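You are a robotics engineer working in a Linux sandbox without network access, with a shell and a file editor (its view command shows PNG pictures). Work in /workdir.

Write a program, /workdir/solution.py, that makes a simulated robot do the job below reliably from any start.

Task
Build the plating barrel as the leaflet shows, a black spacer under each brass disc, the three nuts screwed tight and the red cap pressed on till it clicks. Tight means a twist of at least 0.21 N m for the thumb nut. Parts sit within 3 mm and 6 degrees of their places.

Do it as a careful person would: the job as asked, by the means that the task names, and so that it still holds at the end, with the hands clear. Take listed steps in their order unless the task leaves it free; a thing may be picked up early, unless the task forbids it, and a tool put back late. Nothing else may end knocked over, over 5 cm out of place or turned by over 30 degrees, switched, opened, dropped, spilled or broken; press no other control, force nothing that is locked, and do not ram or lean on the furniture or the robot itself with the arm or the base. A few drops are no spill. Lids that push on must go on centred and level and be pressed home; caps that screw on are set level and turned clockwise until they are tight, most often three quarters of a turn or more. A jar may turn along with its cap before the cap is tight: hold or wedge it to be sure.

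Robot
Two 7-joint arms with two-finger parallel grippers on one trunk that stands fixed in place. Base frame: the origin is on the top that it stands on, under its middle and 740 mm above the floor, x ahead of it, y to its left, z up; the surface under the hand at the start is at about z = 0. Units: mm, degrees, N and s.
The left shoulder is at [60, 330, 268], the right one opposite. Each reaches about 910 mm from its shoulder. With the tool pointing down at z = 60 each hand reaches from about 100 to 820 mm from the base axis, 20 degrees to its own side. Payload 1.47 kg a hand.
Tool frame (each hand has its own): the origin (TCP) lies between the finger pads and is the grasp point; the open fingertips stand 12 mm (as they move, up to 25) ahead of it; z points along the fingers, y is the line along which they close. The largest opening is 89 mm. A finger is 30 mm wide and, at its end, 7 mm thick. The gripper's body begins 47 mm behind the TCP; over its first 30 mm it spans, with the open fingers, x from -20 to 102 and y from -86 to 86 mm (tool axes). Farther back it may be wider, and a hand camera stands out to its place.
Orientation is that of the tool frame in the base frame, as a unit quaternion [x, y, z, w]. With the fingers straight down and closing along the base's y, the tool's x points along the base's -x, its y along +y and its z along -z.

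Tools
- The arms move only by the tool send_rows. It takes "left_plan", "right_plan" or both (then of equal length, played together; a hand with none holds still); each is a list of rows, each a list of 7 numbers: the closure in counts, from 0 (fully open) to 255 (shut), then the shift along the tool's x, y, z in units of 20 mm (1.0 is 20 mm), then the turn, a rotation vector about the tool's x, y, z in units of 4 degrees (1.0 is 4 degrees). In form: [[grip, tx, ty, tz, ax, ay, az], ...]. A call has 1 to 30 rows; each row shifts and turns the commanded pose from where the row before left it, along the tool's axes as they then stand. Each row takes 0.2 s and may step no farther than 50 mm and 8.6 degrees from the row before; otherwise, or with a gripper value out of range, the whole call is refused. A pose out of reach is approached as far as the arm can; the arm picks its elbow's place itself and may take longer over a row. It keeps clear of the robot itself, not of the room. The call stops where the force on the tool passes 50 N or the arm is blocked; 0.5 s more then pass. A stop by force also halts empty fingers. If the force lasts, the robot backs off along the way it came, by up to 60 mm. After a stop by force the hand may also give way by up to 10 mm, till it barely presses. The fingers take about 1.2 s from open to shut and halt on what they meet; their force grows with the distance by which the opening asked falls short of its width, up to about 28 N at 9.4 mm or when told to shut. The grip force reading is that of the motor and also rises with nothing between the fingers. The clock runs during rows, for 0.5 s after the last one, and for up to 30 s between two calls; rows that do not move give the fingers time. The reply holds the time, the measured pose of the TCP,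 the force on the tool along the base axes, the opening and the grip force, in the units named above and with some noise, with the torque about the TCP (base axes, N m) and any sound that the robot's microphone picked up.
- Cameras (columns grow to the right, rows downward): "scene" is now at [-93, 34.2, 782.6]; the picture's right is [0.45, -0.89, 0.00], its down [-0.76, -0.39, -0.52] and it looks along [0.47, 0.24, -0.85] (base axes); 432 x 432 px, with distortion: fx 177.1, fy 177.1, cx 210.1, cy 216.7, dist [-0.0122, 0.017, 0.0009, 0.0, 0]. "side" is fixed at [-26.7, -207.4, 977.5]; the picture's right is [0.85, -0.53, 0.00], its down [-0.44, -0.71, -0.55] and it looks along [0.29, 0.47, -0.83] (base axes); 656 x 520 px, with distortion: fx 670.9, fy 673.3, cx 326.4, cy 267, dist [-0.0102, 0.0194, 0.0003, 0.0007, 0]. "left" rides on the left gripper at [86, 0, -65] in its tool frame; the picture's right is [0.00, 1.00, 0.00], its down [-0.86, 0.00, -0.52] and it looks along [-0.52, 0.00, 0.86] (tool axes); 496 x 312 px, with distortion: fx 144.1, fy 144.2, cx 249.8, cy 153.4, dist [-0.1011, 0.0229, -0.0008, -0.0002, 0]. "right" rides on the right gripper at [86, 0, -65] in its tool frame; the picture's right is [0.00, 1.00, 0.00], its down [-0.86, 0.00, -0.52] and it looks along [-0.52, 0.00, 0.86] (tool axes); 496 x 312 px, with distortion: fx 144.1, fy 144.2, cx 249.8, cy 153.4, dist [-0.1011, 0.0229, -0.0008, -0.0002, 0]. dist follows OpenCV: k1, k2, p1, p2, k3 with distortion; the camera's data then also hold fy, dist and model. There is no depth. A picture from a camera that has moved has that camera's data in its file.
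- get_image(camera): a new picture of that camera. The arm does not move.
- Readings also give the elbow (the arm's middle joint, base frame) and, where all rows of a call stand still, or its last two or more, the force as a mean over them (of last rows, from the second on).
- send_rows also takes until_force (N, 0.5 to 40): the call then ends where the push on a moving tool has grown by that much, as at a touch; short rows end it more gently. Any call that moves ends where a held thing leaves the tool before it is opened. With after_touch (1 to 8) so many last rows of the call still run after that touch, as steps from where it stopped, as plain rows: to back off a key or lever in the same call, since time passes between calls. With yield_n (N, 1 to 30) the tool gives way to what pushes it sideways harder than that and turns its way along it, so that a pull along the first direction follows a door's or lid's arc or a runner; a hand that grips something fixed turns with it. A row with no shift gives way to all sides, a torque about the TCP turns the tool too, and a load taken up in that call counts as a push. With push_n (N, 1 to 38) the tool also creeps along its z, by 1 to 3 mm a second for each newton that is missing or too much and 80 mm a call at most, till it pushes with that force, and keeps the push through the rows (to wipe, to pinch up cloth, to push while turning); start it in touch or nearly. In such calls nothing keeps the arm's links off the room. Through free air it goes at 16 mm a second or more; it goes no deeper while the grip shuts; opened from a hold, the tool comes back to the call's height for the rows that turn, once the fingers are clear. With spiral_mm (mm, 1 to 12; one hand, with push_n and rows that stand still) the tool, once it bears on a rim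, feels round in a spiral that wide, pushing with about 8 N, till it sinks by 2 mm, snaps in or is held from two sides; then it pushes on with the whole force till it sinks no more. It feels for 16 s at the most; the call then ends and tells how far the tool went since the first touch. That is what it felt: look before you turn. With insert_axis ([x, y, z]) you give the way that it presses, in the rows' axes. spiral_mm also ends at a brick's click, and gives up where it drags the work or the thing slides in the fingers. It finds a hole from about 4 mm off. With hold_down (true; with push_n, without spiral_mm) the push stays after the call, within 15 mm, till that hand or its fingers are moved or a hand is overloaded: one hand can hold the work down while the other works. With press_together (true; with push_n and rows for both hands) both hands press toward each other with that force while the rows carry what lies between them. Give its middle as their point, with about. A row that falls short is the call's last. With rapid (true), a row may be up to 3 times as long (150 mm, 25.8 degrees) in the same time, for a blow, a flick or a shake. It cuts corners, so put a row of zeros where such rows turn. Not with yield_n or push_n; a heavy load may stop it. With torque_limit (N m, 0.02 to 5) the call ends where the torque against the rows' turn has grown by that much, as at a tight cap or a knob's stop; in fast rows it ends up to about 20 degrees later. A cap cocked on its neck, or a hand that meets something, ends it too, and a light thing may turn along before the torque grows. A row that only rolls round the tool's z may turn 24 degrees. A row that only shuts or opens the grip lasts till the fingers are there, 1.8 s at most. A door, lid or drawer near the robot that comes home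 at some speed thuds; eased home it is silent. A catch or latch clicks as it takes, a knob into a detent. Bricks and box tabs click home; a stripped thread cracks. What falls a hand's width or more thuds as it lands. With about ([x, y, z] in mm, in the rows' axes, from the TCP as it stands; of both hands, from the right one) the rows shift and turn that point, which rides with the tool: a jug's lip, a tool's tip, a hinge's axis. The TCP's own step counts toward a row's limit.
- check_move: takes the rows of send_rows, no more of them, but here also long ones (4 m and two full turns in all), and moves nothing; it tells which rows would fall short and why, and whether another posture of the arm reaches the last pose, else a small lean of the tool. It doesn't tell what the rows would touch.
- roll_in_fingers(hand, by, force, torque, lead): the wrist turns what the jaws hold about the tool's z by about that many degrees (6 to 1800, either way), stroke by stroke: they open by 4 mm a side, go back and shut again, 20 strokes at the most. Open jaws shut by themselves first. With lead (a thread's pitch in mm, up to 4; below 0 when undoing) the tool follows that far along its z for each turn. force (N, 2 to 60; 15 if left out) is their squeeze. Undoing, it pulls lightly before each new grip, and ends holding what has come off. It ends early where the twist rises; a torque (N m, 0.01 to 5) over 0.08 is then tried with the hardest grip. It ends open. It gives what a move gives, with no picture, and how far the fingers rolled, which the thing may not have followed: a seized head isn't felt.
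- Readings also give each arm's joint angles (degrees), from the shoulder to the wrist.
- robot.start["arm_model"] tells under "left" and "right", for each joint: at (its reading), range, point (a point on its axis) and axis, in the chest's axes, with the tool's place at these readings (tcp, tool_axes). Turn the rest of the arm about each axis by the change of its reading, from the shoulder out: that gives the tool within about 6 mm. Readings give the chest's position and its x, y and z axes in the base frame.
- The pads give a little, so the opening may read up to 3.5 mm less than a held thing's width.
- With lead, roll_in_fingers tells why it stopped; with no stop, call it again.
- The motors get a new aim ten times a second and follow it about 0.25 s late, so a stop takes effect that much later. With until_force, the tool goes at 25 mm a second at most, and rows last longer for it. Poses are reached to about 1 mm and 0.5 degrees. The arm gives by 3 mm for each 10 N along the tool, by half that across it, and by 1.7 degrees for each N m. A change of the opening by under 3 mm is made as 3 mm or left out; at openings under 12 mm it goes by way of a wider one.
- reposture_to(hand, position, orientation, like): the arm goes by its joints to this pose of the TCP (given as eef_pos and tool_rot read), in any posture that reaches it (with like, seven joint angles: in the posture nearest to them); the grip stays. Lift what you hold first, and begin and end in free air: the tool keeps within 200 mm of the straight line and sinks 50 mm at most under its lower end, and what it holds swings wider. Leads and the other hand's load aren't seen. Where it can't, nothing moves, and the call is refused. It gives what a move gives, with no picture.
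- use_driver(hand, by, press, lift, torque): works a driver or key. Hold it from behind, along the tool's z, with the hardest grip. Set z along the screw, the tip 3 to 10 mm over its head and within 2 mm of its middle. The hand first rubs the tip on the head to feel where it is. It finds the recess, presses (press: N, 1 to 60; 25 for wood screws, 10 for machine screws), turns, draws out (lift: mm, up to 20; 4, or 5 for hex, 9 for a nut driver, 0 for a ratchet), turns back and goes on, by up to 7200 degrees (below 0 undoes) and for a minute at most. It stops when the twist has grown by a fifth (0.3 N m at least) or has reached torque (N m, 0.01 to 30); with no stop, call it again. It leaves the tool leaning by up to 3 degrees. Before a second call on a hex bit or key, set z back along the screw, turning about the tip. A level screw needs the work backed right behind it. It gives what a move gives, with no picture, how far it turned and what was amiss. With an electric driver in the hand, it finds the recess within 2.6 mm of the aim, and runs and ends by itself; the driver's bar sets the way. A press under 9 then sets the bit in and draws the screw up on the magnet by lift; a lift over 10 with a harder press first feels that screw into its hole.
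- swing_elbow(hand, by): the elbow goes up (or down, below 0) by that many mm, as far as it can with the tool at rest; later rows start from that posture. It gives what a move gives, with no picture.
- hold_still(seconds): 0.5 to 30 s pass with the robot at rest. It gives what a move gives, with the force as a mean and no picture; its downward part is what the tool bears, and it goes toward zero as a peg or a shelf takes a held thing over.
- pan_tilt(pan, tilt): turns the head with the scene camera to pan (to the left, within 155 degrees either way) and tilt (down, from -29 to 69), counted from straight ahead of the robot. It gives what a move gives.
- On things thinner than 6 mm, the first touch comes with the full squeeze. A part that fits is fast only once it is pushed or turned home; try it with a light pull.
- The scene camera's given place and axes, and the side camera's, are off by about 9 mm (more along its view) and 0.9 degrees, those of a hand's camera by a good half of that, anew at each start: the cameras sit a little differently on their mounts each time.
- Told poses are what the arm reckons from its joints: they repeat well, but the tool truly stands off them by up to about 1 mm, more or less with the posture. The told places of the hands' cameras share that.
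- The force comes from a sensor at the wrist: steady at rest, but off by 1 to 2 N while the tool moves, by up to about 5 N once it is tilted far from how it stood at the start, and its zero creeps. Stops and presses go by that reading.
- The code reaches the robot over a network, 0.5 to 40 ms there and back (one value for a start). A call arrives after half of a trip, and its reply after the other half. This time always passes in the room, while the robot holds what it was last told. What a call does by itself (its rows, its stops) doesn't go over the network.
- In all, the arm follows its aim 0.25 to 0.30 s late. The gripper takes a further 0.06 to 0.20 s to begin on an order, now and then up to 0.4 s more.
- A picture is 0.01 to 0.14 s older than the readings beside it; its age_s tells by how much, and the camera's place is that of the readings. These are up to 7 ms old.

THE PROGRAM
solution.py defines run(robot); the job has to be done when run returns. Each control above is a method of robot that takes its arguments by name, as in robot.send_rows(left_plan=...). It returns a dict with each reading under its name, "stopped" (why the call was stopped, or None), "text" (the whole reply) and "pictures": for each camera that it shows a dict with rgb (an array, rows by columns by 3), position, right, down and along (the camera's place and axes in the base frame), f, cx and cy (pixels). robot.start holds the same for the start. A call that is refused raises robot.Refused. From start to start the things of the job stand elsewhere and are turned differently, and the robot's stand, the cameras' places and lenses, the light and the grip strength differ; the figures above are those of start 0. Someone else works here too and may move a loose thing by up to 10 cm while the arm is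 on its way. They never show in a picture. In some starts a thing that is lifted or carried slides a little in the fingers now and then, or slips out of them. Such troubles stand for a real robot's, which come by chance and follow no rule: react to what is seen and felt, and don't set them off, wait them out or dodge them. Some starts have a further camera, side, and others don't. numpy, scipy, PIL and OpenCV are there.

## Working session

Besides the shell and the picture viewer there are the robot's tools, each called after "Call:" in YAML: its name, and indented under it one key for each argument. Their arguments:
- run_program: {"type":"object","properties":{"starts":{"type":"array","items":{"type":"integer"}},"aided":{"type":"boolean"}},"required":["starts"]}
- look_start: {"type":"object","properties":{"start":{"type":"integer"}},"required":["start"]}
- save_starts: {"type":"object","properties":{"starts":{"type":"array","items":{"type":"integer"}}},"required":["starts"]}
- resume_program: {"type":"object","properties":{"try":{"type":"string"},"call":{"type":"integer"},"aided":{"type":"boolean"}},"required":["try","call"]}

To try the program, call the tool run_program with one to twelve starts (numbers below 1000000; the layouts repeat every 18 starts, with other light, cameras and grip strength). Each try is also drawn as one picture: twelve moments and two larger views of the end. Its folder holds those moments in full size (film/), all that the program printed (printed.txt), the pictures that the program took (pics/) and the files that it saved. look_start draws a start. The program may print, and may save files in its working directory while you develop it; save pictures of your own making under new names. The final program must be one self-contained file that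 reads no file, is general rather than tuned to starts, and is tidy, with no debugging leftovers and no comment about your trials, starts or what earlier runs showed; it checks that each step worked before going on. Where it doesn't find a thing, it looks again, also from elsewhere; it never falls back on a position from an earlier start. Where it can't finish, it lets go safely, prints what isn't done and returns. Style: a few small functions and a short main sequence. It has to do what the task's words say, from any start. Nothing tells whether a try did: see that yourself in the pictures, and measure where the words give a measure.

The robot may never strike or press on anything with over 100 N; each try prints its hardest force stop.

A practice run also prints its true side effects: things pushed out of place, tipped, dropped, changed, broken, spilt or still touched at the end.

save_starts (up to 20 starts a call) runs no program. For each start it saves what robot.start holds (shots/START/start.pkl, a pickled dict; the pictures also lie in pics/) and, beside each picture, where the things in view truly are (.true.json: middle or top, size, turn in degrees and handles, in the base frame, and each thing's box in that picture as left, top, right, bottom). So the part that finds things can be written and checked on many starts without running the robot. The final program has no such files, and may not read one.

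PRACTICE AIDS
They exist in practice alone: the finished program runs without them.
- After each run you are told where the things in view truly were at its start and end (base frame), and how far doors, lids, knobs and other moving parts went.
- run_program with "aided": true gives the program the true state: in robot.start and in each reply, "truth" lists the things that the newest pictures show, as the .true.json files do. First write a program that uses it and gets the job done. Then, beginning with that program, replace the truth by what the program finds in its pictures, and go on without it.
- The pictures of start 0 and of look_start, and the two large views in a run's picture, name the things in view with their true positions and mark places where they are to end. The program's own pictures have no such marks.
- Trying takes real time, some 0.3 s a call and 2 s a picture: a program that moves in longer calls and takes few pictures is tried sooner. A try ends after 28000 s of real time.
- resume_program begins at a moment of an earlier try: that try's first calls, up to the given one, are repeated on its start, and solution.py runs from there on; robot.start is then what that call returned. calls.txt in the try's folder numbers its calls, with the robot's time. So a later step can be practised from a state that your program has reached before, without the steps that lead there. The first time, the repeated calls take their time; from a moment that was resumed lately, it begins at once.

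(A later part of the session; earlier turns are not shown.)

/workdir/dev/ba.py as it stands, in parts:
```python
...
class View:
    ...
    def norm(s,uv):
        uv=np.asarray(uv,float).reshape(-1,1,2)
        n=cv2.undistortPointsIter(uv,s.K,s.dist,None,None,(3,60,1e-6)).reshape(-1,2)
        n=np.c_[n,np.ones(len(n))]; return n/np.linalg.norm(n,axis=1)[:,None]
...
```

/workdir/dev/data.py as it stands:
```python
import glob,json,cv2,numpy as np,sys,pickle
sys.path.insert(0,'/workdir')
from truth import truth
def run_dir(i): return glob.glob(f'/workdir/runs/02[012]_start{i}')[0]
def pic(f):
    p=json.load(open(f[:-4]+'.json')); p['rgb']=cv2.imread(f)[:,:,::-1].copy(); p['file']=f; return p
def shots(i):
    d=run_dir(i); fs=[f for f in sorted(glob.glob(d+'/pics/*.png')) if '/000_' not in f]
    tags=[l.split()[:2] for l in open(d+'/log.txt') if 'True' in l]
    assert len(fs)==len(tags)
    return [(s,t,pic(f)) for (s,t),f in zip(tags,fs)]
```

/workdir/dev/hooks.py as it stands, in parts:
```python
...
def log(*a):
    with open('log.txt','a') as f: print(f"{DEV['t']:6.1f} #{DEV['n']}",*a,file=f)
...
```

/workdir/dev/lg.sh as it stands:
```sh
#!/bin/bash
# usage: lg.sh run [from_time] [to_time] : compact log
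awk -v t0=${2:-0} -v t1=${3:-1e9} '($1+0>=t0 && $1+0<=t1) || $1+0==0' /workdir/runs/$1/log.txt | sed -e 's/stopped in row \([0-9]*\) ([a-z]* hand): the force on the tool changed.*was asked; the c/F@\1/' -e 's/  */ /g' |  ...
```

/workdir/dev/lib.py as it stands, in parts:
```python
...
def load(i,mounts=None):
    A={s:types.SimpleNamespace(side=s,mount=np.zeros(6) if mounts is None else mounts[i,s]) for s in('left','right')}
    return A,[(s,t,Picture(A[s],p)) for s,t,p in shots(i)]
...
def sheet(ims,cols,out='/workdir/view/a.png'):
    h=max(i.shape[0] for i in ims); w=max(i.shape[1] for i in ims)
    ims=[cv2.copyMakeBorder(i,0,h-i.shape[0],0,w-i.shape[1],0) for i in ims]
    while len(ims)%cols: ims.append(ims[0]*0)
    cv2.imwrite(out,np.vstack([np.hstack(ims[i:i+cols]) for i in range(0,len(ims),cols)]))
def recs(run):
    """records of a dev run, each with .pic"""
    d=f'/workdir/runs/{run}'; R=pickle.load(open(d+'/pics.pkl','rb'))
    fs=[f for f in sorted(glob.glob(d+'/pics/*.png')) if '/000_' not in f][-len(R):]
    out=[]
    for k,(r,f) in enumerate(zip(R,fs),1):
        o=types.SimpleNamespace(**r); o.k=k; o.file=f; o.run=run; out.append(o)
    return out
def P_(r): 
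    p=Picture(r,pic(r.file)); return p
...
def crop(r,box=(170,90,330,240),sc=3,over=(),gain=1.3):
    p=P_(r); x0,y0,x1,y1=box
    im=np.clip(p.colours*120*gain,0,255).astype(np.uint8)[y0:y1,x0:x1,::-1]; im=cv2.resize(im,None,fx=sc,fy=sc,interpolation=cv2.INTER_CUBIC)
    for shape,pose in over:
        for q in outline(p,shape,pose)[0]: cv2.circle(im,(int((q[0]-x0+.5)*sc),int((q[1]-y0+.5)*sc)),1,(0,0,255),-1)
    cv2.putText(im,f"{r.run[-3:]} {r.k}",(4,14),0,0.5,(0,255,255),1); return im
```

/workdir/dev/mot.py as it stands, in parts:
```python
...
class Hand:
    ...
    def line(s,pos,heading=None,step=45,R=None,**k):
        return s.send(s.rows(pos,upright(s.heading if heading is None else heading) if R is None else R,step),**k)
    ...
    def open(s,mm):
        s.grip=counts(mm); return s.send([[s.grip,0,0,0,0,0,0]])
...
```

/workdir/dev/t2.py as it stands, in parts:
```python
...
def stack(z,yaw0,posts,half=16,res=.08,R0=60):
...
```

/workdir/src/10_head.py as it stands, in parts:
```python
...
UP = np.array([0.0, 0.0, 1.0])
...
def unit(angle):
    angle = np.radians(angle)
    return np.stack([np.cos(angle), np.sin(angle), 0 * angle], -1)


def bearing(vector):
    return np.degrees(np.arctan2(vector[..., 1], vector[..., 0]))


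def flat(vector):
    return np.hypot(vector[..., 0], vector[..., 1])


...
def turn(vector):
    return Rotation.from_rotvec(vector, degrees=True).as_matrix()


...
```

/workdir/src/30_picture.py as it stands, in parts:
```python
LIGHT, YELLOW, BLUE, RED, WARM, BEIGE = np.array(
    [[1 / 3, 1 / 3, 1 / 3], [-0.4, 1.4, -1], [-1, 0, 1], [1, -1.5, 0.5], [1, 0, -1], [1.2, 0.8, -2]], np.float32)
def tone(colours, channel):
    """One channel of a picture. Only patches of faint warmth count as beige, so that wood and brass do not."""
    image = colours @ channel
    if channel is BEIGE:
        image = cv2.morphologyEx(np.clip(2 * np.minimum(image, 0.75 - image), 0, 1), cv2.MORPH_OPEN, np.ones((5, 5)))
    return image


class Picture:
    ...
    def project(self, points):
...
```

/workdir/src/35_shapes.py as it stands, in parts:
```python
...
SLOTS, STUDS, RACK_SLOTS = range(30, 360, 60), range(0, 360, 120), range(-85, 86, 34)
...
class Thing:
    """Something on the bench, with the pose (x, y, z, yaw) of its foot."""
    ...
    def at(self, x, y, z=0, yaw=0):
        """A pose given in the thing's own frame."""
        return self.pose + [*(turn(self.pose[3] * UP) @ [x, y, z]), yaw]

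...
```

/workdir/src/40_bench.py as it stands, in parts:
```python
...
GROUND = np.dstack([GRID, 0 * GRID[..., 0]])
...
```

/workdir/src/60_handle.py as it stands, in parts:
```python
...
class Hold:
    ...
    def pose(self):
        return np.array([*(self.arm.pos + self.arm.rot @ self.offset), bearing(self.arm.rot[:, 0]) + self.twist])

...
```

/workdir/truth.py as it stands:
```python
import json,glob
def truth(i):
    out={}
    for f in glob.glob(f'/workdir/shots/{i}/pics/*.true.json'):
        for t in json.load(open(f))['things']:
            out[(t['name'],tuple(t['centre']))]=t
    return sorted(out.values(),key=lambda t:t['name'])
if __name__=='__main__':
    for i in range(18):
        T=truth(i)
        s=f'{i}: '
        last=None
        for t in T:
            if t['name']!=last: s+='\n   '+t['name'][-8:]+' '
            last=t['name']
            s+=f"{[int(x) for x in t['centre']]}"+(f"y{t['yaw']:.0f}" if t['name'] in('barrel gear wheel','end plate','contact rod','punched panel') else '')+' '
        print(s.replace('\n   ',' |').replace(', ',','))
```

View /workdir/view/a.png

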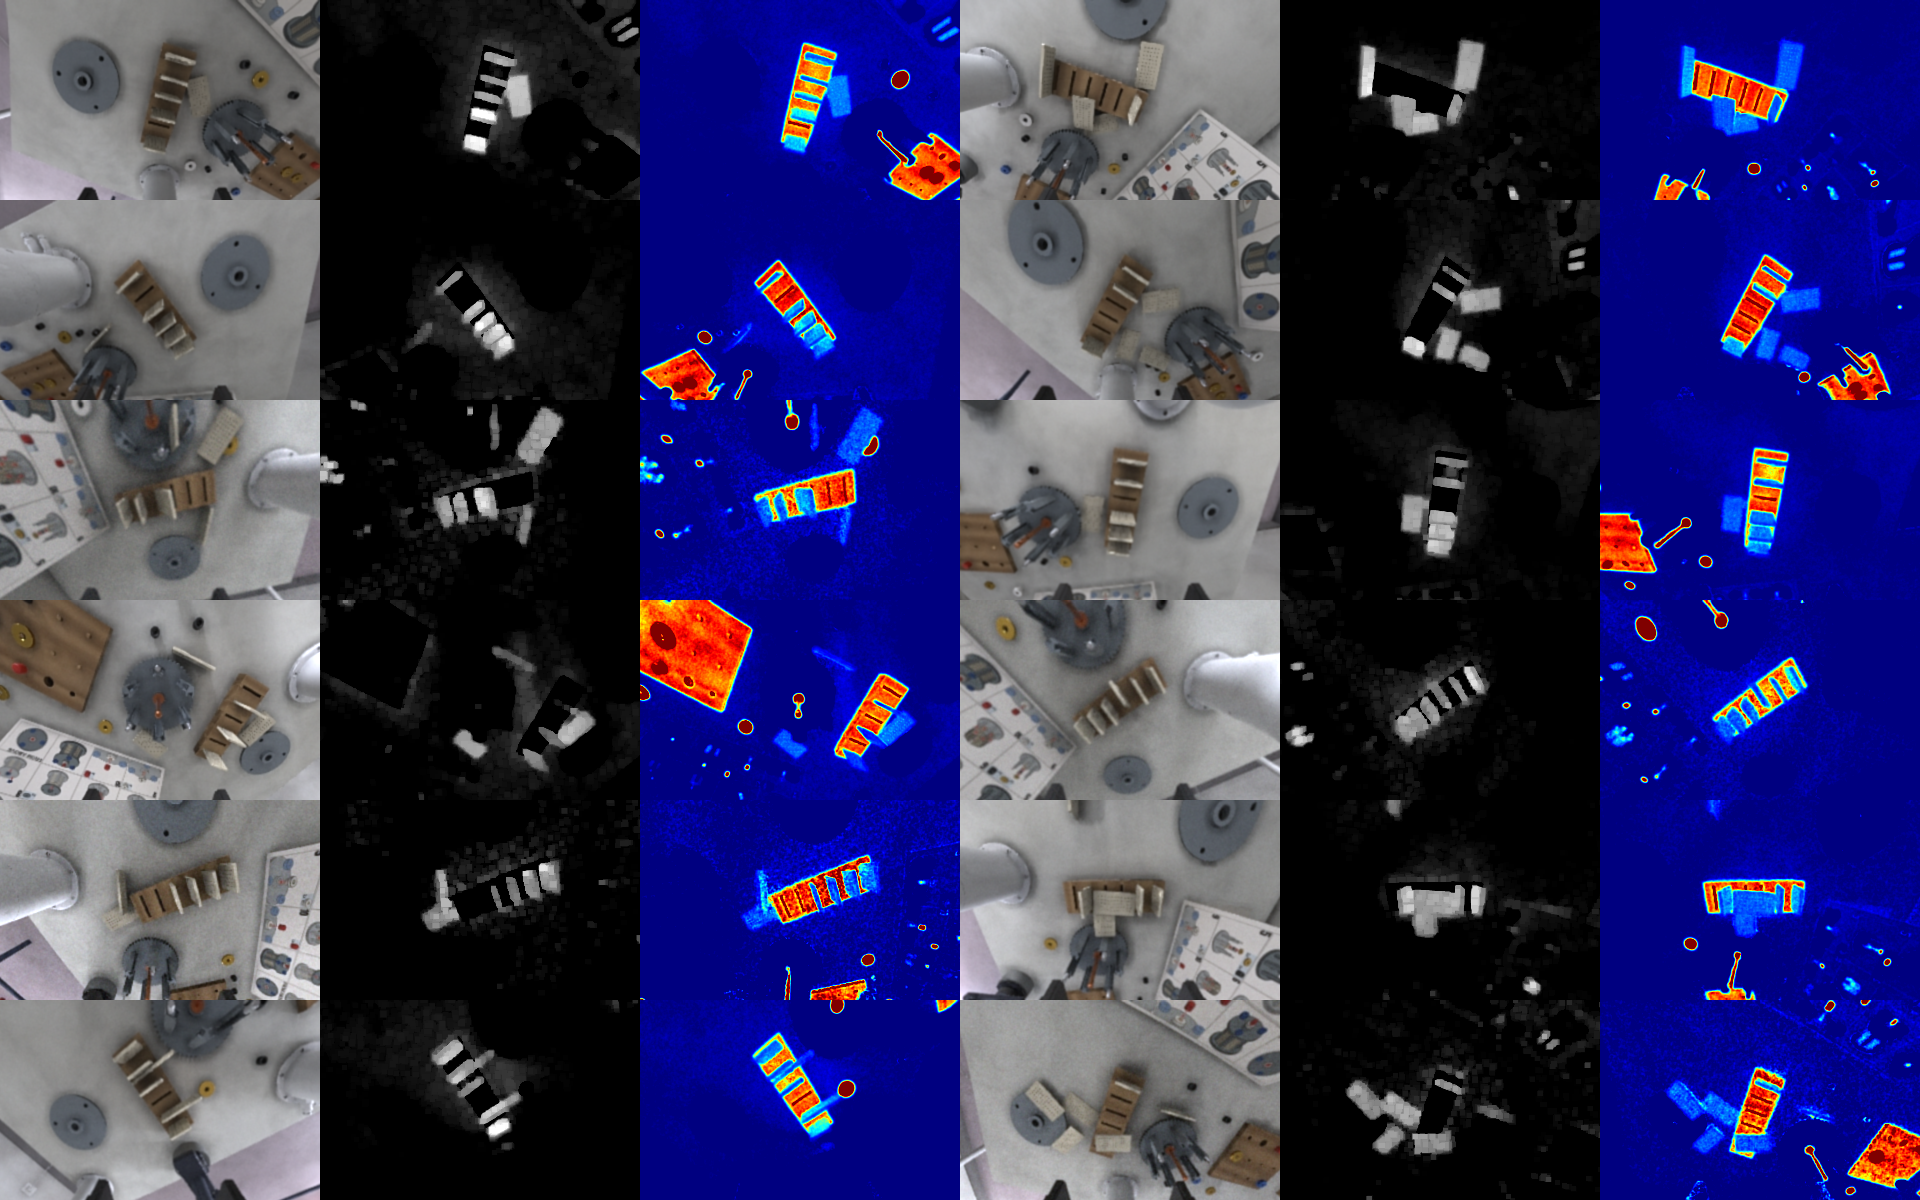

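```bash
cd /workdir; cat > dev/t53.py <<'EOF'
from lib import *
HALF=np.array([24,2.5,45])
CORNERS=np.array(list(product((-1,1),repeat=3)))*HALF
FACE=np.array(list(product(np.linspace(-0.9,0.9,7),[0],np.linspace(-0.95,0.95,11))))*HALF
def stray_beige(picture,known):
    mask=np.clip(tone(np.log(picture.colours[:182]),BEIGE)/0.3,0,1)-0.45
    for corners in known:
        cv2.fillConvexPoly(mask,cv2.convexHull(np.int32(np.rint(picture.project(corners)))),0)
    return mask
def seen(picture,mask,points):
    return cv2.remap(mask,np.float32(picture.project(points)),None,cv2.INTER_LINEAR)
def cover(views,middles,axes):
    total=0
    for picture,mask in views:
        eye,camera=picture.camera()
        area=abs(np.einsum('ni,nij->nj',middles-eye,axes))@(2.5/HALF)/np.maximum((middles-eye)@camera[:,2],100)**3
        total+=area*seen(picture,mask,middles[:,None]+FACE@axes.transpose(0,2,1)).mean(1)
    return total*300**2/len(views)
def find(pictures,known,near=None):
    views=[(p,stray_beige(p,known)) for p in pictures]
    rng=np.random.default_rng(0)
    cells=np.stack([GROUND[::5,::5]+z*UP for z in range(5,110,20)]).reshape(-1,GROUND[::5,::5].shape[1],3)
    field=np.array([seen(p,m,cells) for p,m in views]).sum(0).ravel()
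    if near is not None: field=field*(flat(cells.reshape(-1,3)-near)<200)
    top=cells.reshape(-1,3)[np.argsort(-field)[:100]]
    middles=top[rng.integers(0,len(top),3000)]; axes=Rotation.random(3000,rng).as_matrix()
    for spread in np.geomspace(14,0.4,24):
        middles[:,2]=np.maximum(middles[:,2],abs(axes[:,2])@HALF)
        scores=cover(views,middles,axes); best=np.argsort(-scores)[:40]
        middle,ax,score=middles[best[0]],axes[best[0]],scores[best[0]]
        jolt=rng.normal(0,spread,(2,400,3))*rng.random((400,1)); jolt[:,:40]=0
        middles=np.tile(middles[best],(10,1))+jolt[0]; axes=turn(2*jolt[1])@np.tile(axes[best],(10,1,1))
    return middle,ax,score
if __name__=='__main__':
  ims=[]
  for s in (0,1,2,3,4,6,7,8,14,15):
    run=f'041_start{s}'; D=pickle.load(open(f'/workdir/runs/{run}/drops.pkl','rb')); R=recs(run); old=[]
    for name,f,a,b in D:
        if name!='panel' or f[2]<0: continue
        ps=[P_(r) for r in R[a:b]]
        known=[pose[:3]+(CORNERS*1.04+[0,0,45])@turn(pose[3]*UP).T for n,pose in R[a].things if n=='panel']+old
        t0=time.time(); c,ax,sc=find(ps,known); old.append(c+CORNERS*1.05@ax.T)
        T=[t for r in R[a:b] for t in (r.truth['things'] if isinstance(r.truth,dict) else r.truth) if 'panel' in t['name'] and np.linalg.norm(t['centre']-f[:3])<2][-1]
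        h=abs(ax[2])@HALF
        print(s,len(ps),f[2:].astype(int),'err',(c-f[:3]).round(1),'tilt',np.degrees(np.arccos(abs(ax[2,2]))).round(),'up',abs(ax[2]),f"ext {2*h:.0f}/{np.diff(T['foot_top_z'])[0]:.0f} score {sc:.2f} {time.time()-t0:.1f}s")
EOF
python3 dev/t53.py
```

```text
0 3 [  3 -46  90] err [-2.8  3.2 17.2] tilt 79.0 up [0.01 0.98 0.19] ext 23/5 score 0.53 0.2s
0 3 [ 56 154  90] err [-1.6 -1.4 -1.7] tilt 89.0 up [0.97 0.23 0.01] ext 49/48 score 0.27 0.2s
0 6 [ 3 31 90] err [ 7.  -7.9 10.9] tilt 88.0 up [0.14 0.99 0.04] ext 15/5 score 0.09 0.4s
0 3 [  24 -160   67] err [ 69.2 160.4  -9.9] tilt 88.0 up [0.08 1.   0.04] ext 12/42 score 0.54 0.2s
1 3 [ 24 115  90] err [-1.2  8.2  8.4] tilt 79.0 up [0.93 0.31 0.19] ext 63/48 score 0.17 0.2s
1 3 [ 53 -70   0] err [ 1.4 -2.3 26.9] tilt 22.0 up [0.37 0.1  0.92] ext 101/90 score 0.16 0.2s
1 6 [  11 -154   90] err [-37.4  80.1  -3.2] tilt 87.0 up [0.03 1.   0.05] ext 11/22 score 0.45 0.3s
1 3 [  3 126  90] err [130.1  51.4  15.9] tilt 89.0 up [0.13 0.99 0.02] ext 13/5 score 0.56 0.2s
1 3 [   3 -119   90] err [-105.2 -129.8   27.4] tilt 86.0 up [0.72 0.69 0.07] ext 44/5 score 0.20 0.2s
2 3 [  8 -44  90] err [3.3 4.  9.1] tilt 85.0 up [0.18 0.98 0.09] ext 22/16 score 0.50 0.2s
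2 3 [  24 -168   90] err [0.6 1.  0.8] tilt 90.0 up [0.99 0.17 0.  ] ext 48/48 score 0.19 0.2s
2 3 [ 61 -97   0] err [288.2 -20.9  44.9] tilt 55.0 up [0.79 0.2  0.58] ext 91/90 score 0.14 0.2s
2 3 [ 69 -90  17] err [0.4 1.7 8.7] tilt 24.0 up [0.05 0.4  0.92] ext 87/88 score 0.36 0.2s
2 3 [ 72 -91  28] err [-0.4  0.8  5.4] tilt 34.0 up [0.   0.55 0.83] ext 78/83 score 0.32 0.2s
3 2 [   3 -110   90] err [-1.2  9.  17.5] tilt 86.0 up [0.2  0.98 0.06] ext 20/5 score 0.38 0.1s
3 3 [ 3 98 90] err [ 2.   5.  10.8] tilt 88.0 up [0.03 1.   0.04] ext 10/5 score 0.46 0.2s
3 6 [  8 -22  90] err [1.4 5.1 1.9] tilt 86.0 up [0.15 0.99 0.07] ext 19/15 score 0.48 0.4s
3 3 [  63 -108   23] err [-1.7 -1.5 20.5] tilt 22.0 up [0.36 0.1  0.93] ext 101/102 score 0.17 0.2s
3 3 [  53 -107    3] err [ 410.2 -117.4   78.6] tilt 38.0 up [0.61 0.09 0.78] ext 100/90 score 0.24 0.2s
4 3 [ 53 -84   0] err [ 2.1 -1.4 19.6] tilt 2.0 up [0.04 0.01 1.  ] ext 92/90 score 0.15 0.2s
4 3 [ 24 -84  90] err [1.6 8.3 4.6] tilt 83.0 up [0.93 0.35 0.12] ext 57/48 score 0.16 0.2s
4 3 [ 8 84 90] err [ 3.6 -3.1  7.8] tilt 87.0 up [0.19 0.98 0.05] ext 18/16 score 0.49 0.2s
4 3 [ 53 -84   0] err [ 1.  -1.5 19.6] tilt 3.0 up [0.04 0.03 1.  ] ext 92/90 score 0.15 0.2s
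4 6 [  3 166  90] err [-1.   0.4  4.9] tilt 90.0 up [0.05 1.   0.01] ext 8/5 score 0.64 0.3s
6 3 [ 61 -85  18] err [-0.3 -0.5  1.7] tilt 61.0 up [0.81 0.32 0.49] ext 84/100 score 0.18 0.2s
6 3 [ 53 -86   0] err [32.2  2.6 25.7] tilt 53.0 up [0.76 0.25 0.61] ext 92/90 score 0.14 0.2s
6 3 [ 53 -86   0] err [ -7.2 234.8 -40.6] tilt 86.0 up [0.27 0.96 0.07] ext 24/90 score 0.16 0.2s
6 6 [  9 -17  90] err [  87.  -363.5    1. ] tilt 88.0 up [0.01 1.   0.04] ext 9/18 score 0.55 0.4s
6 3 [ 12 -72  90] err [ 1.4  1.9 13. ] tilt 85.0 up [0.15 0.98 0.1 ] ext 21/24 score 0.42 0.2s
7 3 [  3 -82  90] err [ 2.4 -0.   9.2] tilt 85.0 up [0.05 0.99 0.09] ext 15/5 score 0.45 0.2s
7 3 [27 98 94] err [ 3.6 -2.1 16.7] tilt 66.0 up [0.88 0.23 0.41] ext 81/55 score 0.18 0.2s
7 3 [ 62 -87  19] err [ -76.5 -428.1   -5.5] tilt 35.0 up [0.2  0.53 0.82] ext 87/101 score 0.20 0.2s
7 3 [ 53 -87   0] err [102.8 -85.9 -39.6] tilt 90.0 up [0.06 1.   0.  ] ext 8/90 score 0.56 0.2s
8 3 [ 53 -85   2] err [ 310.1 -176.1   80.9] tilt 27.0 up [0.45 0.02 0.89] ext 102/90 score 0.26 0.3s
8 6 [ 24 -94  90] err [  29.4 -184.4   45.3] tilt 29.0 up [0.48 0.1  0.87] ext 102/48 score 0.13 0.7s
8 3 [ 56  94 120] err [-0.1  8.   6.5] tilt 44.0 up [0.66 0.22 0.72] ext 98/87 score 0.14 0.3s
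8 3 [35  5 90] err [24.5 32.8 34.2] tilt 59.0 up [0.05 0.85 0.52] ext 53/5 score 0.41 0.3s
8 3 [ 39 -91  84] err [-80.7 198.  -10.7] tilt 78.0 up [0.64 0.73 0.21] ext 54/15 score 0.17 0.4s
14 3 [ 53 -88   0] err [ 0.3  0.9 30.4] tilt 15.0 up [0.24 0.08 0.97] ext 99/90 score 0.16 0.4s
14 3 [56  7 90] err [ 2.6 -2.7 10.8] tilt 79.0 up [0.88 0.44 0.19] ext 61/48 score 0.22 0.4s
14 3 [ 56 -86  90] err [-0.2  1.6 11. ] tilt 84.0 up [0.97 0.24 0.11] ext 57/48 score 0.19 0.3s
14 6 [ 61 -76   0] err [-167.   156.8   -5.7] tilt 85.0 up [0.97 0.23 0.08] ext 55/90 score 0.11 0.7s
14 3 [ 35 175  90] err [ 4.9  0.4 33.9] tilt 82.0 up [0.24 0.96 0.14] ext 29/5 score 0.57 0.4s
15 6 [ 13 143  90] err [ 4.4 -1.5  3.4] tilt 89.0 up [0.1  1.   0.01] ext 11/5 score 0.33 0.6s
15 3 [ 9 58 90] err [ 2.  -1.3  6.4] tilt 87.0 up [0.19 0.98 0.05] ext 18/17 score 0.50 0.4s
15 3 [ 56 -76  90] err [351.2 -75.9  77.6] tilt 36.0 up [0.31 0.51 0.8 ] ext 90/48 score 0.25 0.4s
15 3 [  35 -163   90] err [ 2.7  3.5 13.8] tilt 85.0 up [0.07 0.99 0.09] ext 17/5 score 0.53 0.4s
15 3 [  3 158  90] err [ 4.9 -4.  18.1] tilt 86.0 up [0.18 0.98 0.07] ext 20/5 score 0.50 0.3s
```

```bash
cd /workdir; python3 - <<'EOF'
import cv2,numpy as np,glob
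a=cv2.imread('start0/pics/000_side.png'); b=cv2.imread('start0/pics/000_scene.png')
print(a.shape,b.shape)
b=cv2.resize(b,(a.shape[0],a.shape[0]))
cv2.imwrite('view/a.png',np.hstack([a,b]))
EOF
dev/lg.sh 040_start25 395 700 200 | head -50; ls runs/040_start25
```

```text
(520, 656, 3) (432, 432, 3)
 0.0 #0 STEP 0 survey
 402.3 #278 ! r [ 474.3 -246.8 290.5] F [0.3 0.1 0.2] T [-0.02, 0.04, -0.01] op 0.0 thud LEFT
 402.3 #278 TROUBLE the disc is not where it should be ['g', 'pick', 'check', '__init__']
 449.6 #309 hover disc r [ 372 -112 18] h=0 lean=-35 cost=3.2
 456.8 #316 hover disc r [ 372 -112 18] h=30 lean=0 cost=0.1
 462.4 #322 hover disc r [ 372 -112 18] h=30 lean=20 cost=1.4
 464.3 #324 JUDGE disc [ 372 -112 18 0] pics[82, 83, 84] -> disc [ 380.2 -104.2 18. 0. ] 0.03 true None
 469.6 #326 end cpu 62.345356328
calls.txt
film
film.png
log.txt
model.pkl
moves.txt
pics
pics.pkl
printed.txt
solution.py
step1.pkl
step2.pkl
step3.pkl
step4.pkl
step5.pkl
```

View /workdir/view/a.png

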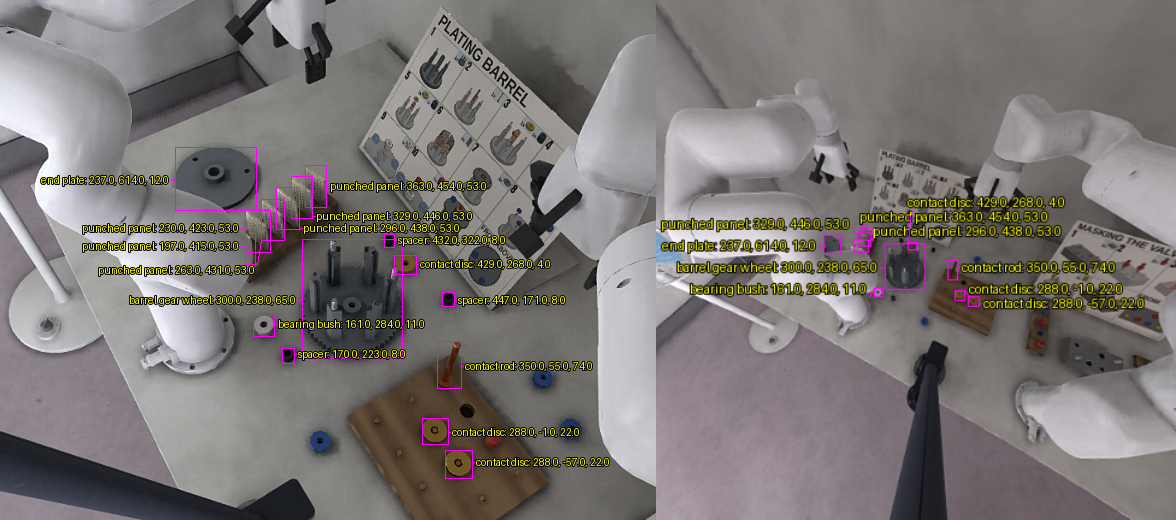

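```bash
cd /workdir; cat runs/041_start*/printed.txt | grep -E "^(sp|di|DRAG)" | cut -c1-90 | column -c 200; python3 - <<'EOF'
import sys; sys.path.insert(0,'/workdir')
from truth import truth
import json,glob
for i in range(18):
    T=truth(i)
    print(i,[(t['name'][:12],t['centre']) for t in T if 'leaf' in t['name'] or 'wall' in t['name'] or 'wheel' in t['name']])
EOF
grep -h "^ *[0-9.]* #[0-9]* survey" runs/04[01]*/log.txt | grep -oE "leaflet\[[^]]*\]" | paste -s | cut -c1-1200
```

```text
0 [('barrel gear ', [300.0, 238.0, 65.0])]
1 [('barrel gear ', [316.0, 316.0, 65.0])]
2 [('barrel gear ', [308.0, 171.0, 65.0])]
3 [('barrel gear ', [278.0, 36.0, 65.0])]
4 [('barrel gear ', [290.0, 40.0, 65.0])]
5 [('barrel gear ', [259.0, 144.0, 65.0])]
6 [('barrel gear ', [245.0, 95.0, 65.0])]
7 [('barrel gear ', [194.0, 47.0, 65.0])]
8 [('barrel gear ', [280.0, 144.0, 65.0])]
9 [('barrel gear ', [241.0, 252.0, 65.0])]
10 [('barrel gear ', [308.0, 235.0, 65.0])]
11 [('barrel gear ', [223.0, 48.0, 65.0])]
12 [('barrel gear ', [33.0, 153.0, 65.0])]
13 [('barrel gear ', [211.0, -166.0, 65.0])]
14 [('barrel gear ', [293.0, -160.0, 65.0])]
15 [('barrel gear ', [264.0, 252.0, 65.0])]
16 [('barrel gear ', [290.0, 40.0, 65.0])]
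17 [('barrel gear ', [227.0, 263.0, 65.0])]
leaflet[472 136   0   1]	leaflet[ 438 -562    0    0]	leaflet[526  72   0  -1]	leaflet[ 436 -668    0    0]	leaflet[486 -52   0   6]	leaflet[ 438 -668    0    0]	leaflet[446  92   0   5]	leaflet[ 386 -616    0    0]	leaflet[504  16   0  -6]	leaflet[ 438 -666    0    0]	leaflet[480  92   0  -1]	leaflet[ 436 -560    0    0]	leaflet[488 272   0  -3]	leaflet[ 438 -468    0    0]	leaflet[486  44   0  -1]	leaflet[ 440 -668    0    0]	leaflet[ 502 -230    0   -6]	leaflet[ 438 -466    0    0]	leaflet[508 314   0  -5]	leaflet[496   8   0  -2]	leaflet[ 438 -666    0    0]	leaflet[ 438 -468    0    0]	leaflet[504 326   0  -2]	leaflet[504 336   0  -2]	leaflet[ 436 -468    0    0]	leaflet[ 438 -364    0    0]	leaflet[480 484   0 -12]	leaflet[486  44   0  -1]	leaflet[ 440 -662    0    0]	leaflet[ 492 -194    0   -3]	leaflet[508 314   0  -5]	leaflet[ 436 -468    0    0]	leaflet[ 438 -560    0    0]	leaflet[472 140   0   0]	leaflet[526  74   0  -1]	leaflet[ 436 -666    0    0]	leaflet[486 -62   0   6]	leaflet[ 438 -668    0    0]	leaflet[446  92   0   5]	leaflet[ 384 -616    0    0]	leaflet[506  16   0  -6]	leaflet[ 436 -668    0    0]	leaflet[480  92   0  -1]	leaflet[ 440 -564    0    0]	leaflet[bash: column: command not found
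```

```bash
cd /workdir; cat runs/041_start*/printed.txt | grep -E "^(sp|di|DRAG)" | cut -c1-70 | paste - - | cut -c1-160; cat > dev/t54.py <<'EOF'
from lib import *
import glob,os
# top view of the whole bench from the overview pictures
ims=[]
G=np.stack(np.meshgrid(np.arange(-200,860,4),np.arange(-1100,1100,4),indexing='ij'),-1).astype(np.float32); W=np.dstack([G,0*G[...,0]])
for run in ('040_start25','041_start3','041_start6','041_start14','040_start20','041_start1'):
    R=recs(run); tot=np.zeros(G.shape[:2]+(3,)); w=np.zeros(G.shape[:2])+1e-9
    for r in R[:10]:
        r.mount=[q.mount for q in R if q.side==r.side][-1]; p=P_(r); px=p.project(W).astype(np.float32)
        v=cv2.remap(p.colours[:182],px,None,cv2.INTER_LINEAR,borderValue=(np.nan,)*3); k=np.isfinite(v[...,0])/(100+flat(G-p.camera()[0][:2]))**4
        tot+=np.nan_to_num(v)*k[...,None]*1e10; w+=k*1e10
    im=np.uint8(np.clip(tot/w[...,None]*140,0,255))[::-1,::-1,::-1].copy()
    for x in (700,0): cv2.line(im,(0,int((856-x)/4)),(550,int((856-x)/4)),(0,0,255),1)
    ims.append(im)
sheet(ims,3)
EOF
python3 dev/t54.py
```

```text
DRAG [  17. -346.   53.   69.    0.] [0.9 2.2 2.5]	sp fly 263: d36 z8 t0 wheel54
spacer the spacer is not where it should be	di fly 265: d2 z22 t0 tray0
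di rise 68: d1 z22 t0 tray0	sp rise 50: d22 z8 t0
spacer the spacer is not where it should be	di rise 172: d2 z22 t0 tray0
di rise 138: d1 z22 t0 tray0	sp fly 261: d82 z8 t0 wheel32 rack35
sp rise 195: d7 z8 t0 wheel48 tray45	di fly 264: d130 z18 t70
di fly 265: d487 z4 t0	sp fly 262: d153 z25 t90 wheel0
sp rise 105: d52 z8 t0 leaflet41	di rise 241: d21 z4 t0
di fly 264: d213 z34 t0 wheel0	sp rise 138: d8 z8 t0
sp rise 136: d8 z8 t0 leaflet53	di rise 51: d1 z4 t0
di rise 144: d2 z22 t0 tray0	sp rise 145: d59 z8 t180 wheel19
sp fly 263: d192 z9 t90 wheel27 tray41	di rise 29: d4 z4 t0
di rise 150: d36 z4 t180	sp rise 38: d21 z9 t90
sp fly 262: d27 z26 t0 tray0	di rise 179: d17 z4 t0 tray45
di rise 180: d18 z4 t0 leaflet45	sp fly 262: d190 z25 t90 wheel0
sp rise 214: d108 z8 t0 base32 rack21	disc the disc is not where it should be
disc the disc is not where it should be	sp rise 150: d23 z8 t0
sp fly 263: d187 z26 t0 tray0	di fly 264: d159 z20 t180 wheel0
di rise 242: d2 z4 t0	sp rise 222: d47 z8 t180 leaflet11
sp fly 262: d1401 z-731 t90	di rise 129: d1 z22 t0 tray0
di fly 265: d146 z4 t180 wheel21 tray54	
```

View /workdir/view/a.png

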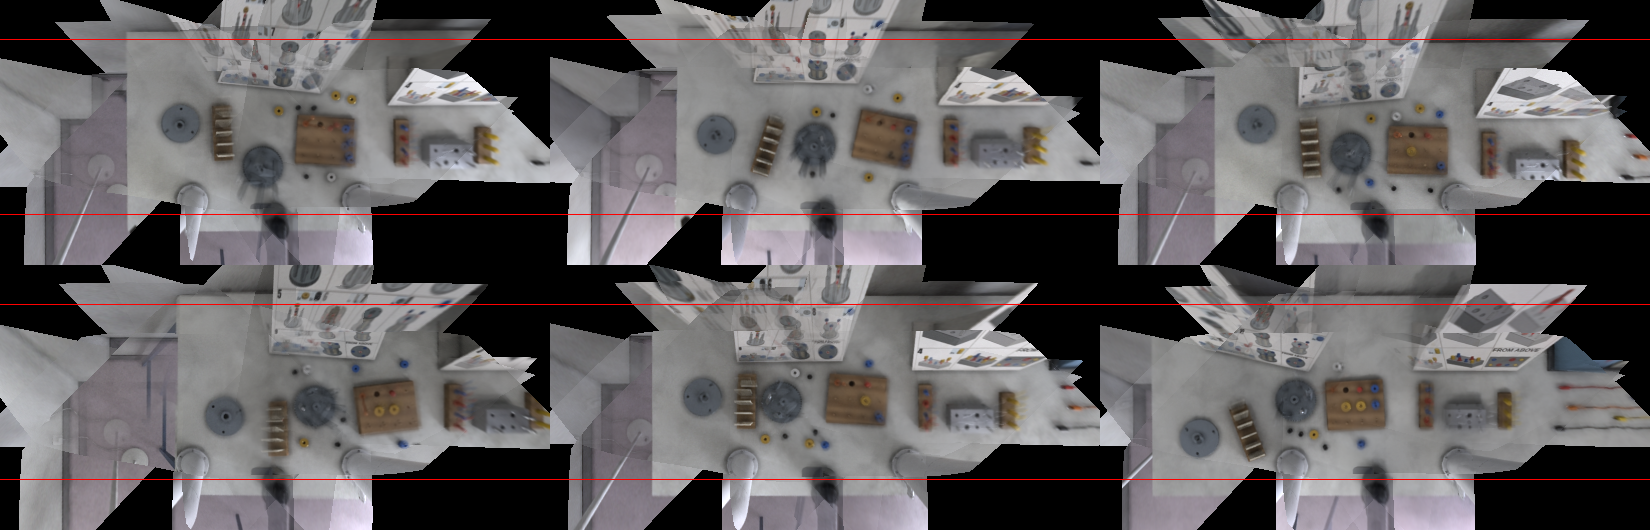

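```bash
cd /workdir; grep -l DRAG runs/041_start*/printed.txt; cat runs/041_start0/printed.txt | head -8; grep -n "push_n" runs/041_start0/moves.txt | cut -c1-200; n=$(grep -n "push_n" runs/041_start0/moves.txt | head -1 | cut -d: -f1); sed -n "$((n-4)),$((n+3))p" runs/041_start0/moves.txt | cut -c1-170; cat > dev/t55.py <<'EOF'
from lib import *
R=recs('041_start0')
for k in range(33,48):
    T=R[k].truth; T=T['things'] if isinstance(T,dict) else T
    print(k+1,R[k].tag,[(t['centre'],t['yaw']) for t in T if 'panel' in t['name'] and t['centre'][1]>650])
sheet([crop(R[k],(0,0,496,312),1.2) for k in (33,39,40)],3)
EOF
python3 dev/t55.py
```

```text
runs/041_start0/printed.txt
pa fly 188: d110 z3 t90 wheel49 rack41
pa fly 187: d14 z56 t90 rack0
pa rise 163: d351 z3 t90
DRAG [  17. -346.   53.   69.    0.] [0.9 2.2 2.5]
pa fly 189: d922 z-737 t90
pa rise 101: d87 z24 t67 rack23
sp fly 263: d36 z8 t0 wheel54
spacer the spacer is not where it should be
96: 226.0 #141 send l [160.7 808.6  28. ] F [0.9 2.2 2.5] T [0.07, -0.04, 0.02] op 0.0 21.6 {'push_n': 6}  
 216.7 #136 repo l [168.  767.9 289.7] F [ 0.1 -0.1  0.2] T [0.01, 0.0, 0.0] op 88.0 0.1   
 218.6 #138 send l [168.8 768.2 290.1] F [ 0.1 -0.3  0.1] T [0.05, 0.01, 0.0] op 0.0 21.5   
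 220.4 #139 send l [169.3 768.4  50.7] F [0.  0.2 0.3] T [-0.01, -0.01, 0.01] op 0.0 21.7   
 223.5 #140 send l [168.9 768.5  29.2] F [-0.1 -0.5  0.5] T [0.05, -0.02, 0.0] op 0.0 21.7 {'until_force': 4}  FORCE
 226.0 #141 send l [160.7 808.6  28. ] F [0.9 2.2 2.5] T [0.07, -0.04, 0.02] op 0.0 21.6 {'push_n': 6}  
 227.3 #142 send l [159.2 806.8 148.7] F [ 0.1 -0.2  0. ] T [0.02, 0.02, 0.01] op 0.0 22.1  thud 
 228.7 #144 send l [160.1 807.  289.7] F [-0.2 -0.2 -0.4] T [0.03, -0.04, 0.0] op 0.0 22.0   
 229.9 #145 send l [160.3 806.5 290.2] F [ 0.  -0.3  0.2] T [0.04, -0.02, 0.01] op 18.8 0.2   
34 ['<module>', 'run'] [([169.0, 768.0, 3.0], 31.0)]
35 ['<module>', 'run'] [([169.0, 768.0, 3.0], 31.0)]
36 ['<module>', 'run'] [([169.0, 768.0, 3.0], 31.0)]
37 ['<module>', 'run'] [([169.0, 768.0, 3.0], 31.0)]
38 ['<module>', 'run'] [([169.0, 768.0, 3.0], 31.0)]
39 ['<module>', 'run'] [([169.0, 768.0, 3.0], 31.0)]
40 ['<module>', 'run'] [([308.0, 1460.0, -694.0], -65.0)]
41 ['g', 'pick'] [([292.0, 1360.0, -737.0], -55.0)]
42 ['<module>', 'run'] [([292.0, 1360.0, -737.0], -55.0)]
43 ['<module>', 'run'] [([292.0, 1360.0, -737.0], -55.0)]
44 ['<module>', 'run'] [([292.0, 1360.0, -737.0], -55.0)]
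45 ['<module>', 'run'] [([292.0, 1360.0, -737.0], -55.0)]
46 ['<module>', 'run'] [([292.0, 1360.0, -737.0], -55.0)]
47 ['<module>', 'run'] [([292.0, 1360.0, -737.0], -55.0)]
48 ['g', 'pick'] [([292.0, 1360.0, -737.0], -55.0)]
```

View /workdir/view/a.png

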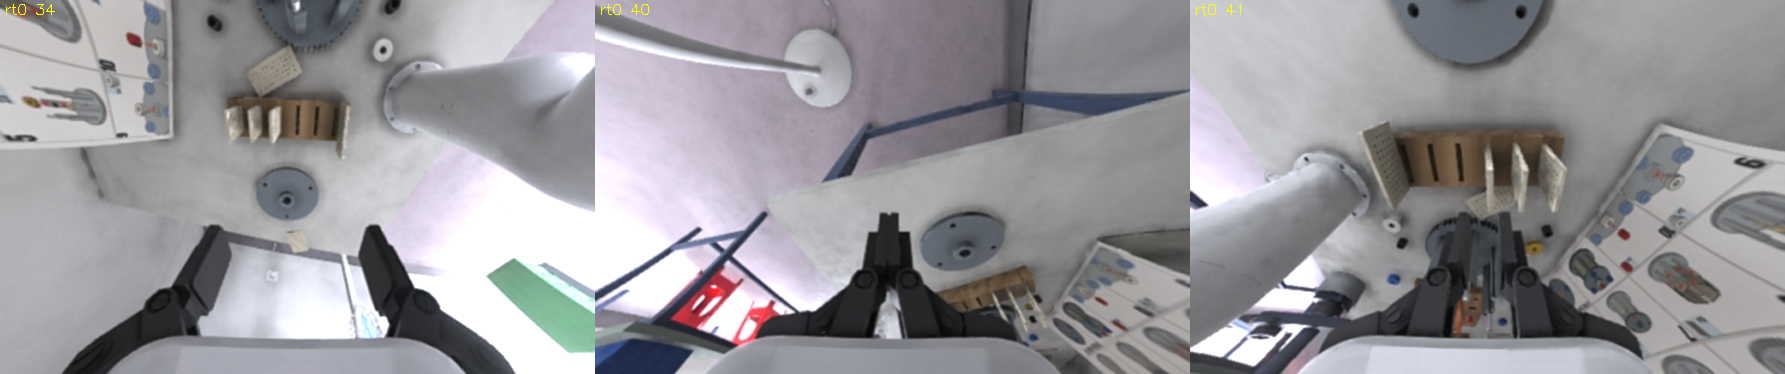

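```bash
cd /workdir; sed -i 's#/0.3,0,1)-0.45#/0.44,0,1)-0.5#' dev/t53.py; cat > dev/t56.py <<'EOF'
from t53 import *
def agree(ps,known,c,ax):
    V=[(p,stray_beige(p,known)) for p in ps]
    return cover(V,c[None],ax[None])[0]/cover([(p,abs(m)) for p,m in V],c[None],ax[None])[0]
def kn(r): return [pose[:3]+(CORNERS*1.04+[0,0,45])@turn(pose[3]*UP).T for n,pose in r.things if n=='panel']
for run in [f'040_start{s}' for s in (20,21,22,24,25,26,27,29,31,33,34,36)]:
    R=recs(run)
    for r in R[:20]: r.mount=[q.mount for q in R if q.side==r.side][-1]
    ps=[P_(r) for r in R[:10]]; known=kn(R[20])
    c,ax,sc=find(ps,known); print(run,'false',c.round(),f'{sc*10:.2f} {agree(ps,known,c,ax):.2f}',end=' | ')
    for j in (0,2):
        gone=known[j].mean(0); k2=known[:j]+known[j+1:]
        c,ax,sc=find(ps,k2); print('slot',(c-gone).round(),abs(ax[2]).round(2),f'{sc*10:.2f} {agree(ps,k2,c,ax):.2f}',end=' | ')
    print()
for run in ('040_start26','040_start36'):
    R=recs(run); ks=[r.k for r in R if r.tag[-1] in('views','overview') and r.k>30][:13]; r0=R[ks[0]-1]; ps=[P_(R[k-1]) for k in ks]
    w=[p for n,p in r0.things if n=='wheel'][0]; n=5-len(kn(r0)); W=Thing('wheel',w)
    known=kn(r0)+[W.at(*52*unit(a)[:2],61)[:3]+CORNERS*1.04@turn((w[3]+a+90)*UP).T for a in SLOTS[:n]]
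    c,ax,sc=find(ps,known); print(run,ks,c,abs(ax[2]),bearing(ax[:,2]),sc*13,agree(ps,known,c,ax),[tru(R[k-1],'panel',c) for k in ks[:2]])
EOF
python3 dev/t56.py
```

```text
040_start20 false [588. 836.  69.] 0.00 nan | slot [-0.  2. 16.] [0.01 0.05 1.  ] 0.76 0.77 | slot [-1.  3. 28.] [0.03 0.07 1.  ] 0.21 0.34 | 
040_start21 false [632. 121. 112.] 0.52 0.50 | slot [ 2.  0. 21.] [0.09 0.   1.  ] 1.06 0.79 | slot [-0.  8. 30.] [0.24 0.24 0.94] 1.07 0.76 | 
040_start22 false [ 236. -246.   23.] 0.58 0.37 | slot [-105. -473.  -29.] [0.95 0.33 0.  ] 0.58 0.38 | slot [ 1.  3. 11.] [0.13 0.01 0.99] 0.67 0.71 | 
040_start24 false [ 222. -719.   47.] 0.02 0.56 | slot [-1.  0. 19.] [0.05 0.   1.  ] 0.92 0.86 | slot [ 0.  7. 21.] [0.38 0.23 0.9 ] 0.48 0.64 | 
040_start25 false [ 239. -252.   24.] 0.81 0.55 | slot [-174. -469.  -29.] [1.   0.06 0.  ] 0.81 0.55 | slot [-107. -465.  -29.] [1.   0.07 0.  ] 0.81 0.55 | 
040_start26 false [574. 152.  99.] 0.26 0.30 | slot [-1. -1. 18.] [0.06 0.07 1.  ] 0.99 0.81 | slot [-3.  1. 22.] [0.01 0.01 1.  ] 0.45 0.58 | 
040_start27 false [272. 422.  79.] 0.06 0.74 | slot [-27.  -2.  26.] [0.7  0.71 0.11] 0.30 0.69 | slot [ 6.  3. 25.] [0.25 0.06 0.97] 0.28 0.62 | 
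040_start29 false [ 248. -254.   25.] 0.97 0.56 | slot [-187. -466.  -28.] [1.   0.04 0.01] 0.97 0.56 | slot [-118. -466.  -28.] [1.   0.04 0.01] 0.97 0.56 | 
040_start31 false [ 646. -254.   45.] 0.19 0.62 | slot [ 0. -1. 12.] [0.   0.02 1.  ] 0.90 0.71 | slot [ 3.  3. 13.] [0.1  0.03 0.99] 0.51 0.64 | 
040_start33 false [549. 740.  88.] 0.00 nan | slot [ 1.  2. 16.] [0.01 0.01 1.  ] 0.32 0.75 | slot [-1.  1. 14.] [0.02 0.05 1.  ] 0.15 0.53 | 
040_start34 false [ 241. -243.   51.] 0.84 0.47 | slot [ -71. -465.   -2.] [0.51 0.11 0.85] 0.84 0.47 | slot [  -3. -463.   -2.] [0.49 0.13 0.86] 0.83 0.47 | 
040_start36 false [655. 521.  47.] 0.09 0.60 | slot [-2.  3. 19.] [0.04 0.08 1.  ] 0.32 0.60 | slot [ 1.  6. 20.] [0.06 0.1  0.99] 0.48 0.90 | /workdir/dev/t56.py:4: RuntimeWarning: invalid value encountered in scalar divide
  return cover(V,c[None],ax[None])[0]/cover([(p,abs(m)) for p,m in V],c[None],ax[None])[0]
Traceback (most recent call last):
  File "/workdir/dev/t56.py", line 19, in <module>
    c,ax,sc=find(ps,known); print(run,ks,c,abs(ax[2]),bearing(ax[:,2]),sc*13,agree(ps,known,c,ax),[tru(R[k-1],'panel',c) for k in ks[:2]])
                                                                                                   ~~~^^^^^^^^^^^^^^^^^^
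  File "/workdir/dev/lib.py", line 36, in tru
    c=[t for t in T if name in t['name']]
                  ^
TypeError: 'NoneType' object is not iterable
```

```bash
cd /workdir; cat > dev/t57.py <<'EOF'
from t53 import *
R=recs('040_start29'); ims=[]
for r in R[2:10]:
    p=P_(r); a=np.clip(p.colours[:182,60:440]*150,0,255).astype(np.uint8)[:,:,::-1]
    ims+=[a,cv2.cvtColor(np.uint8(np.clip((stray_beige(p,[])+0.5)*255,0,255)[:,60:440]),cv2.COLOR_GRAY2BGR)]
sheet(ims,4)
EOF
python3 dev/t57.py
```

```text
(no output)
```

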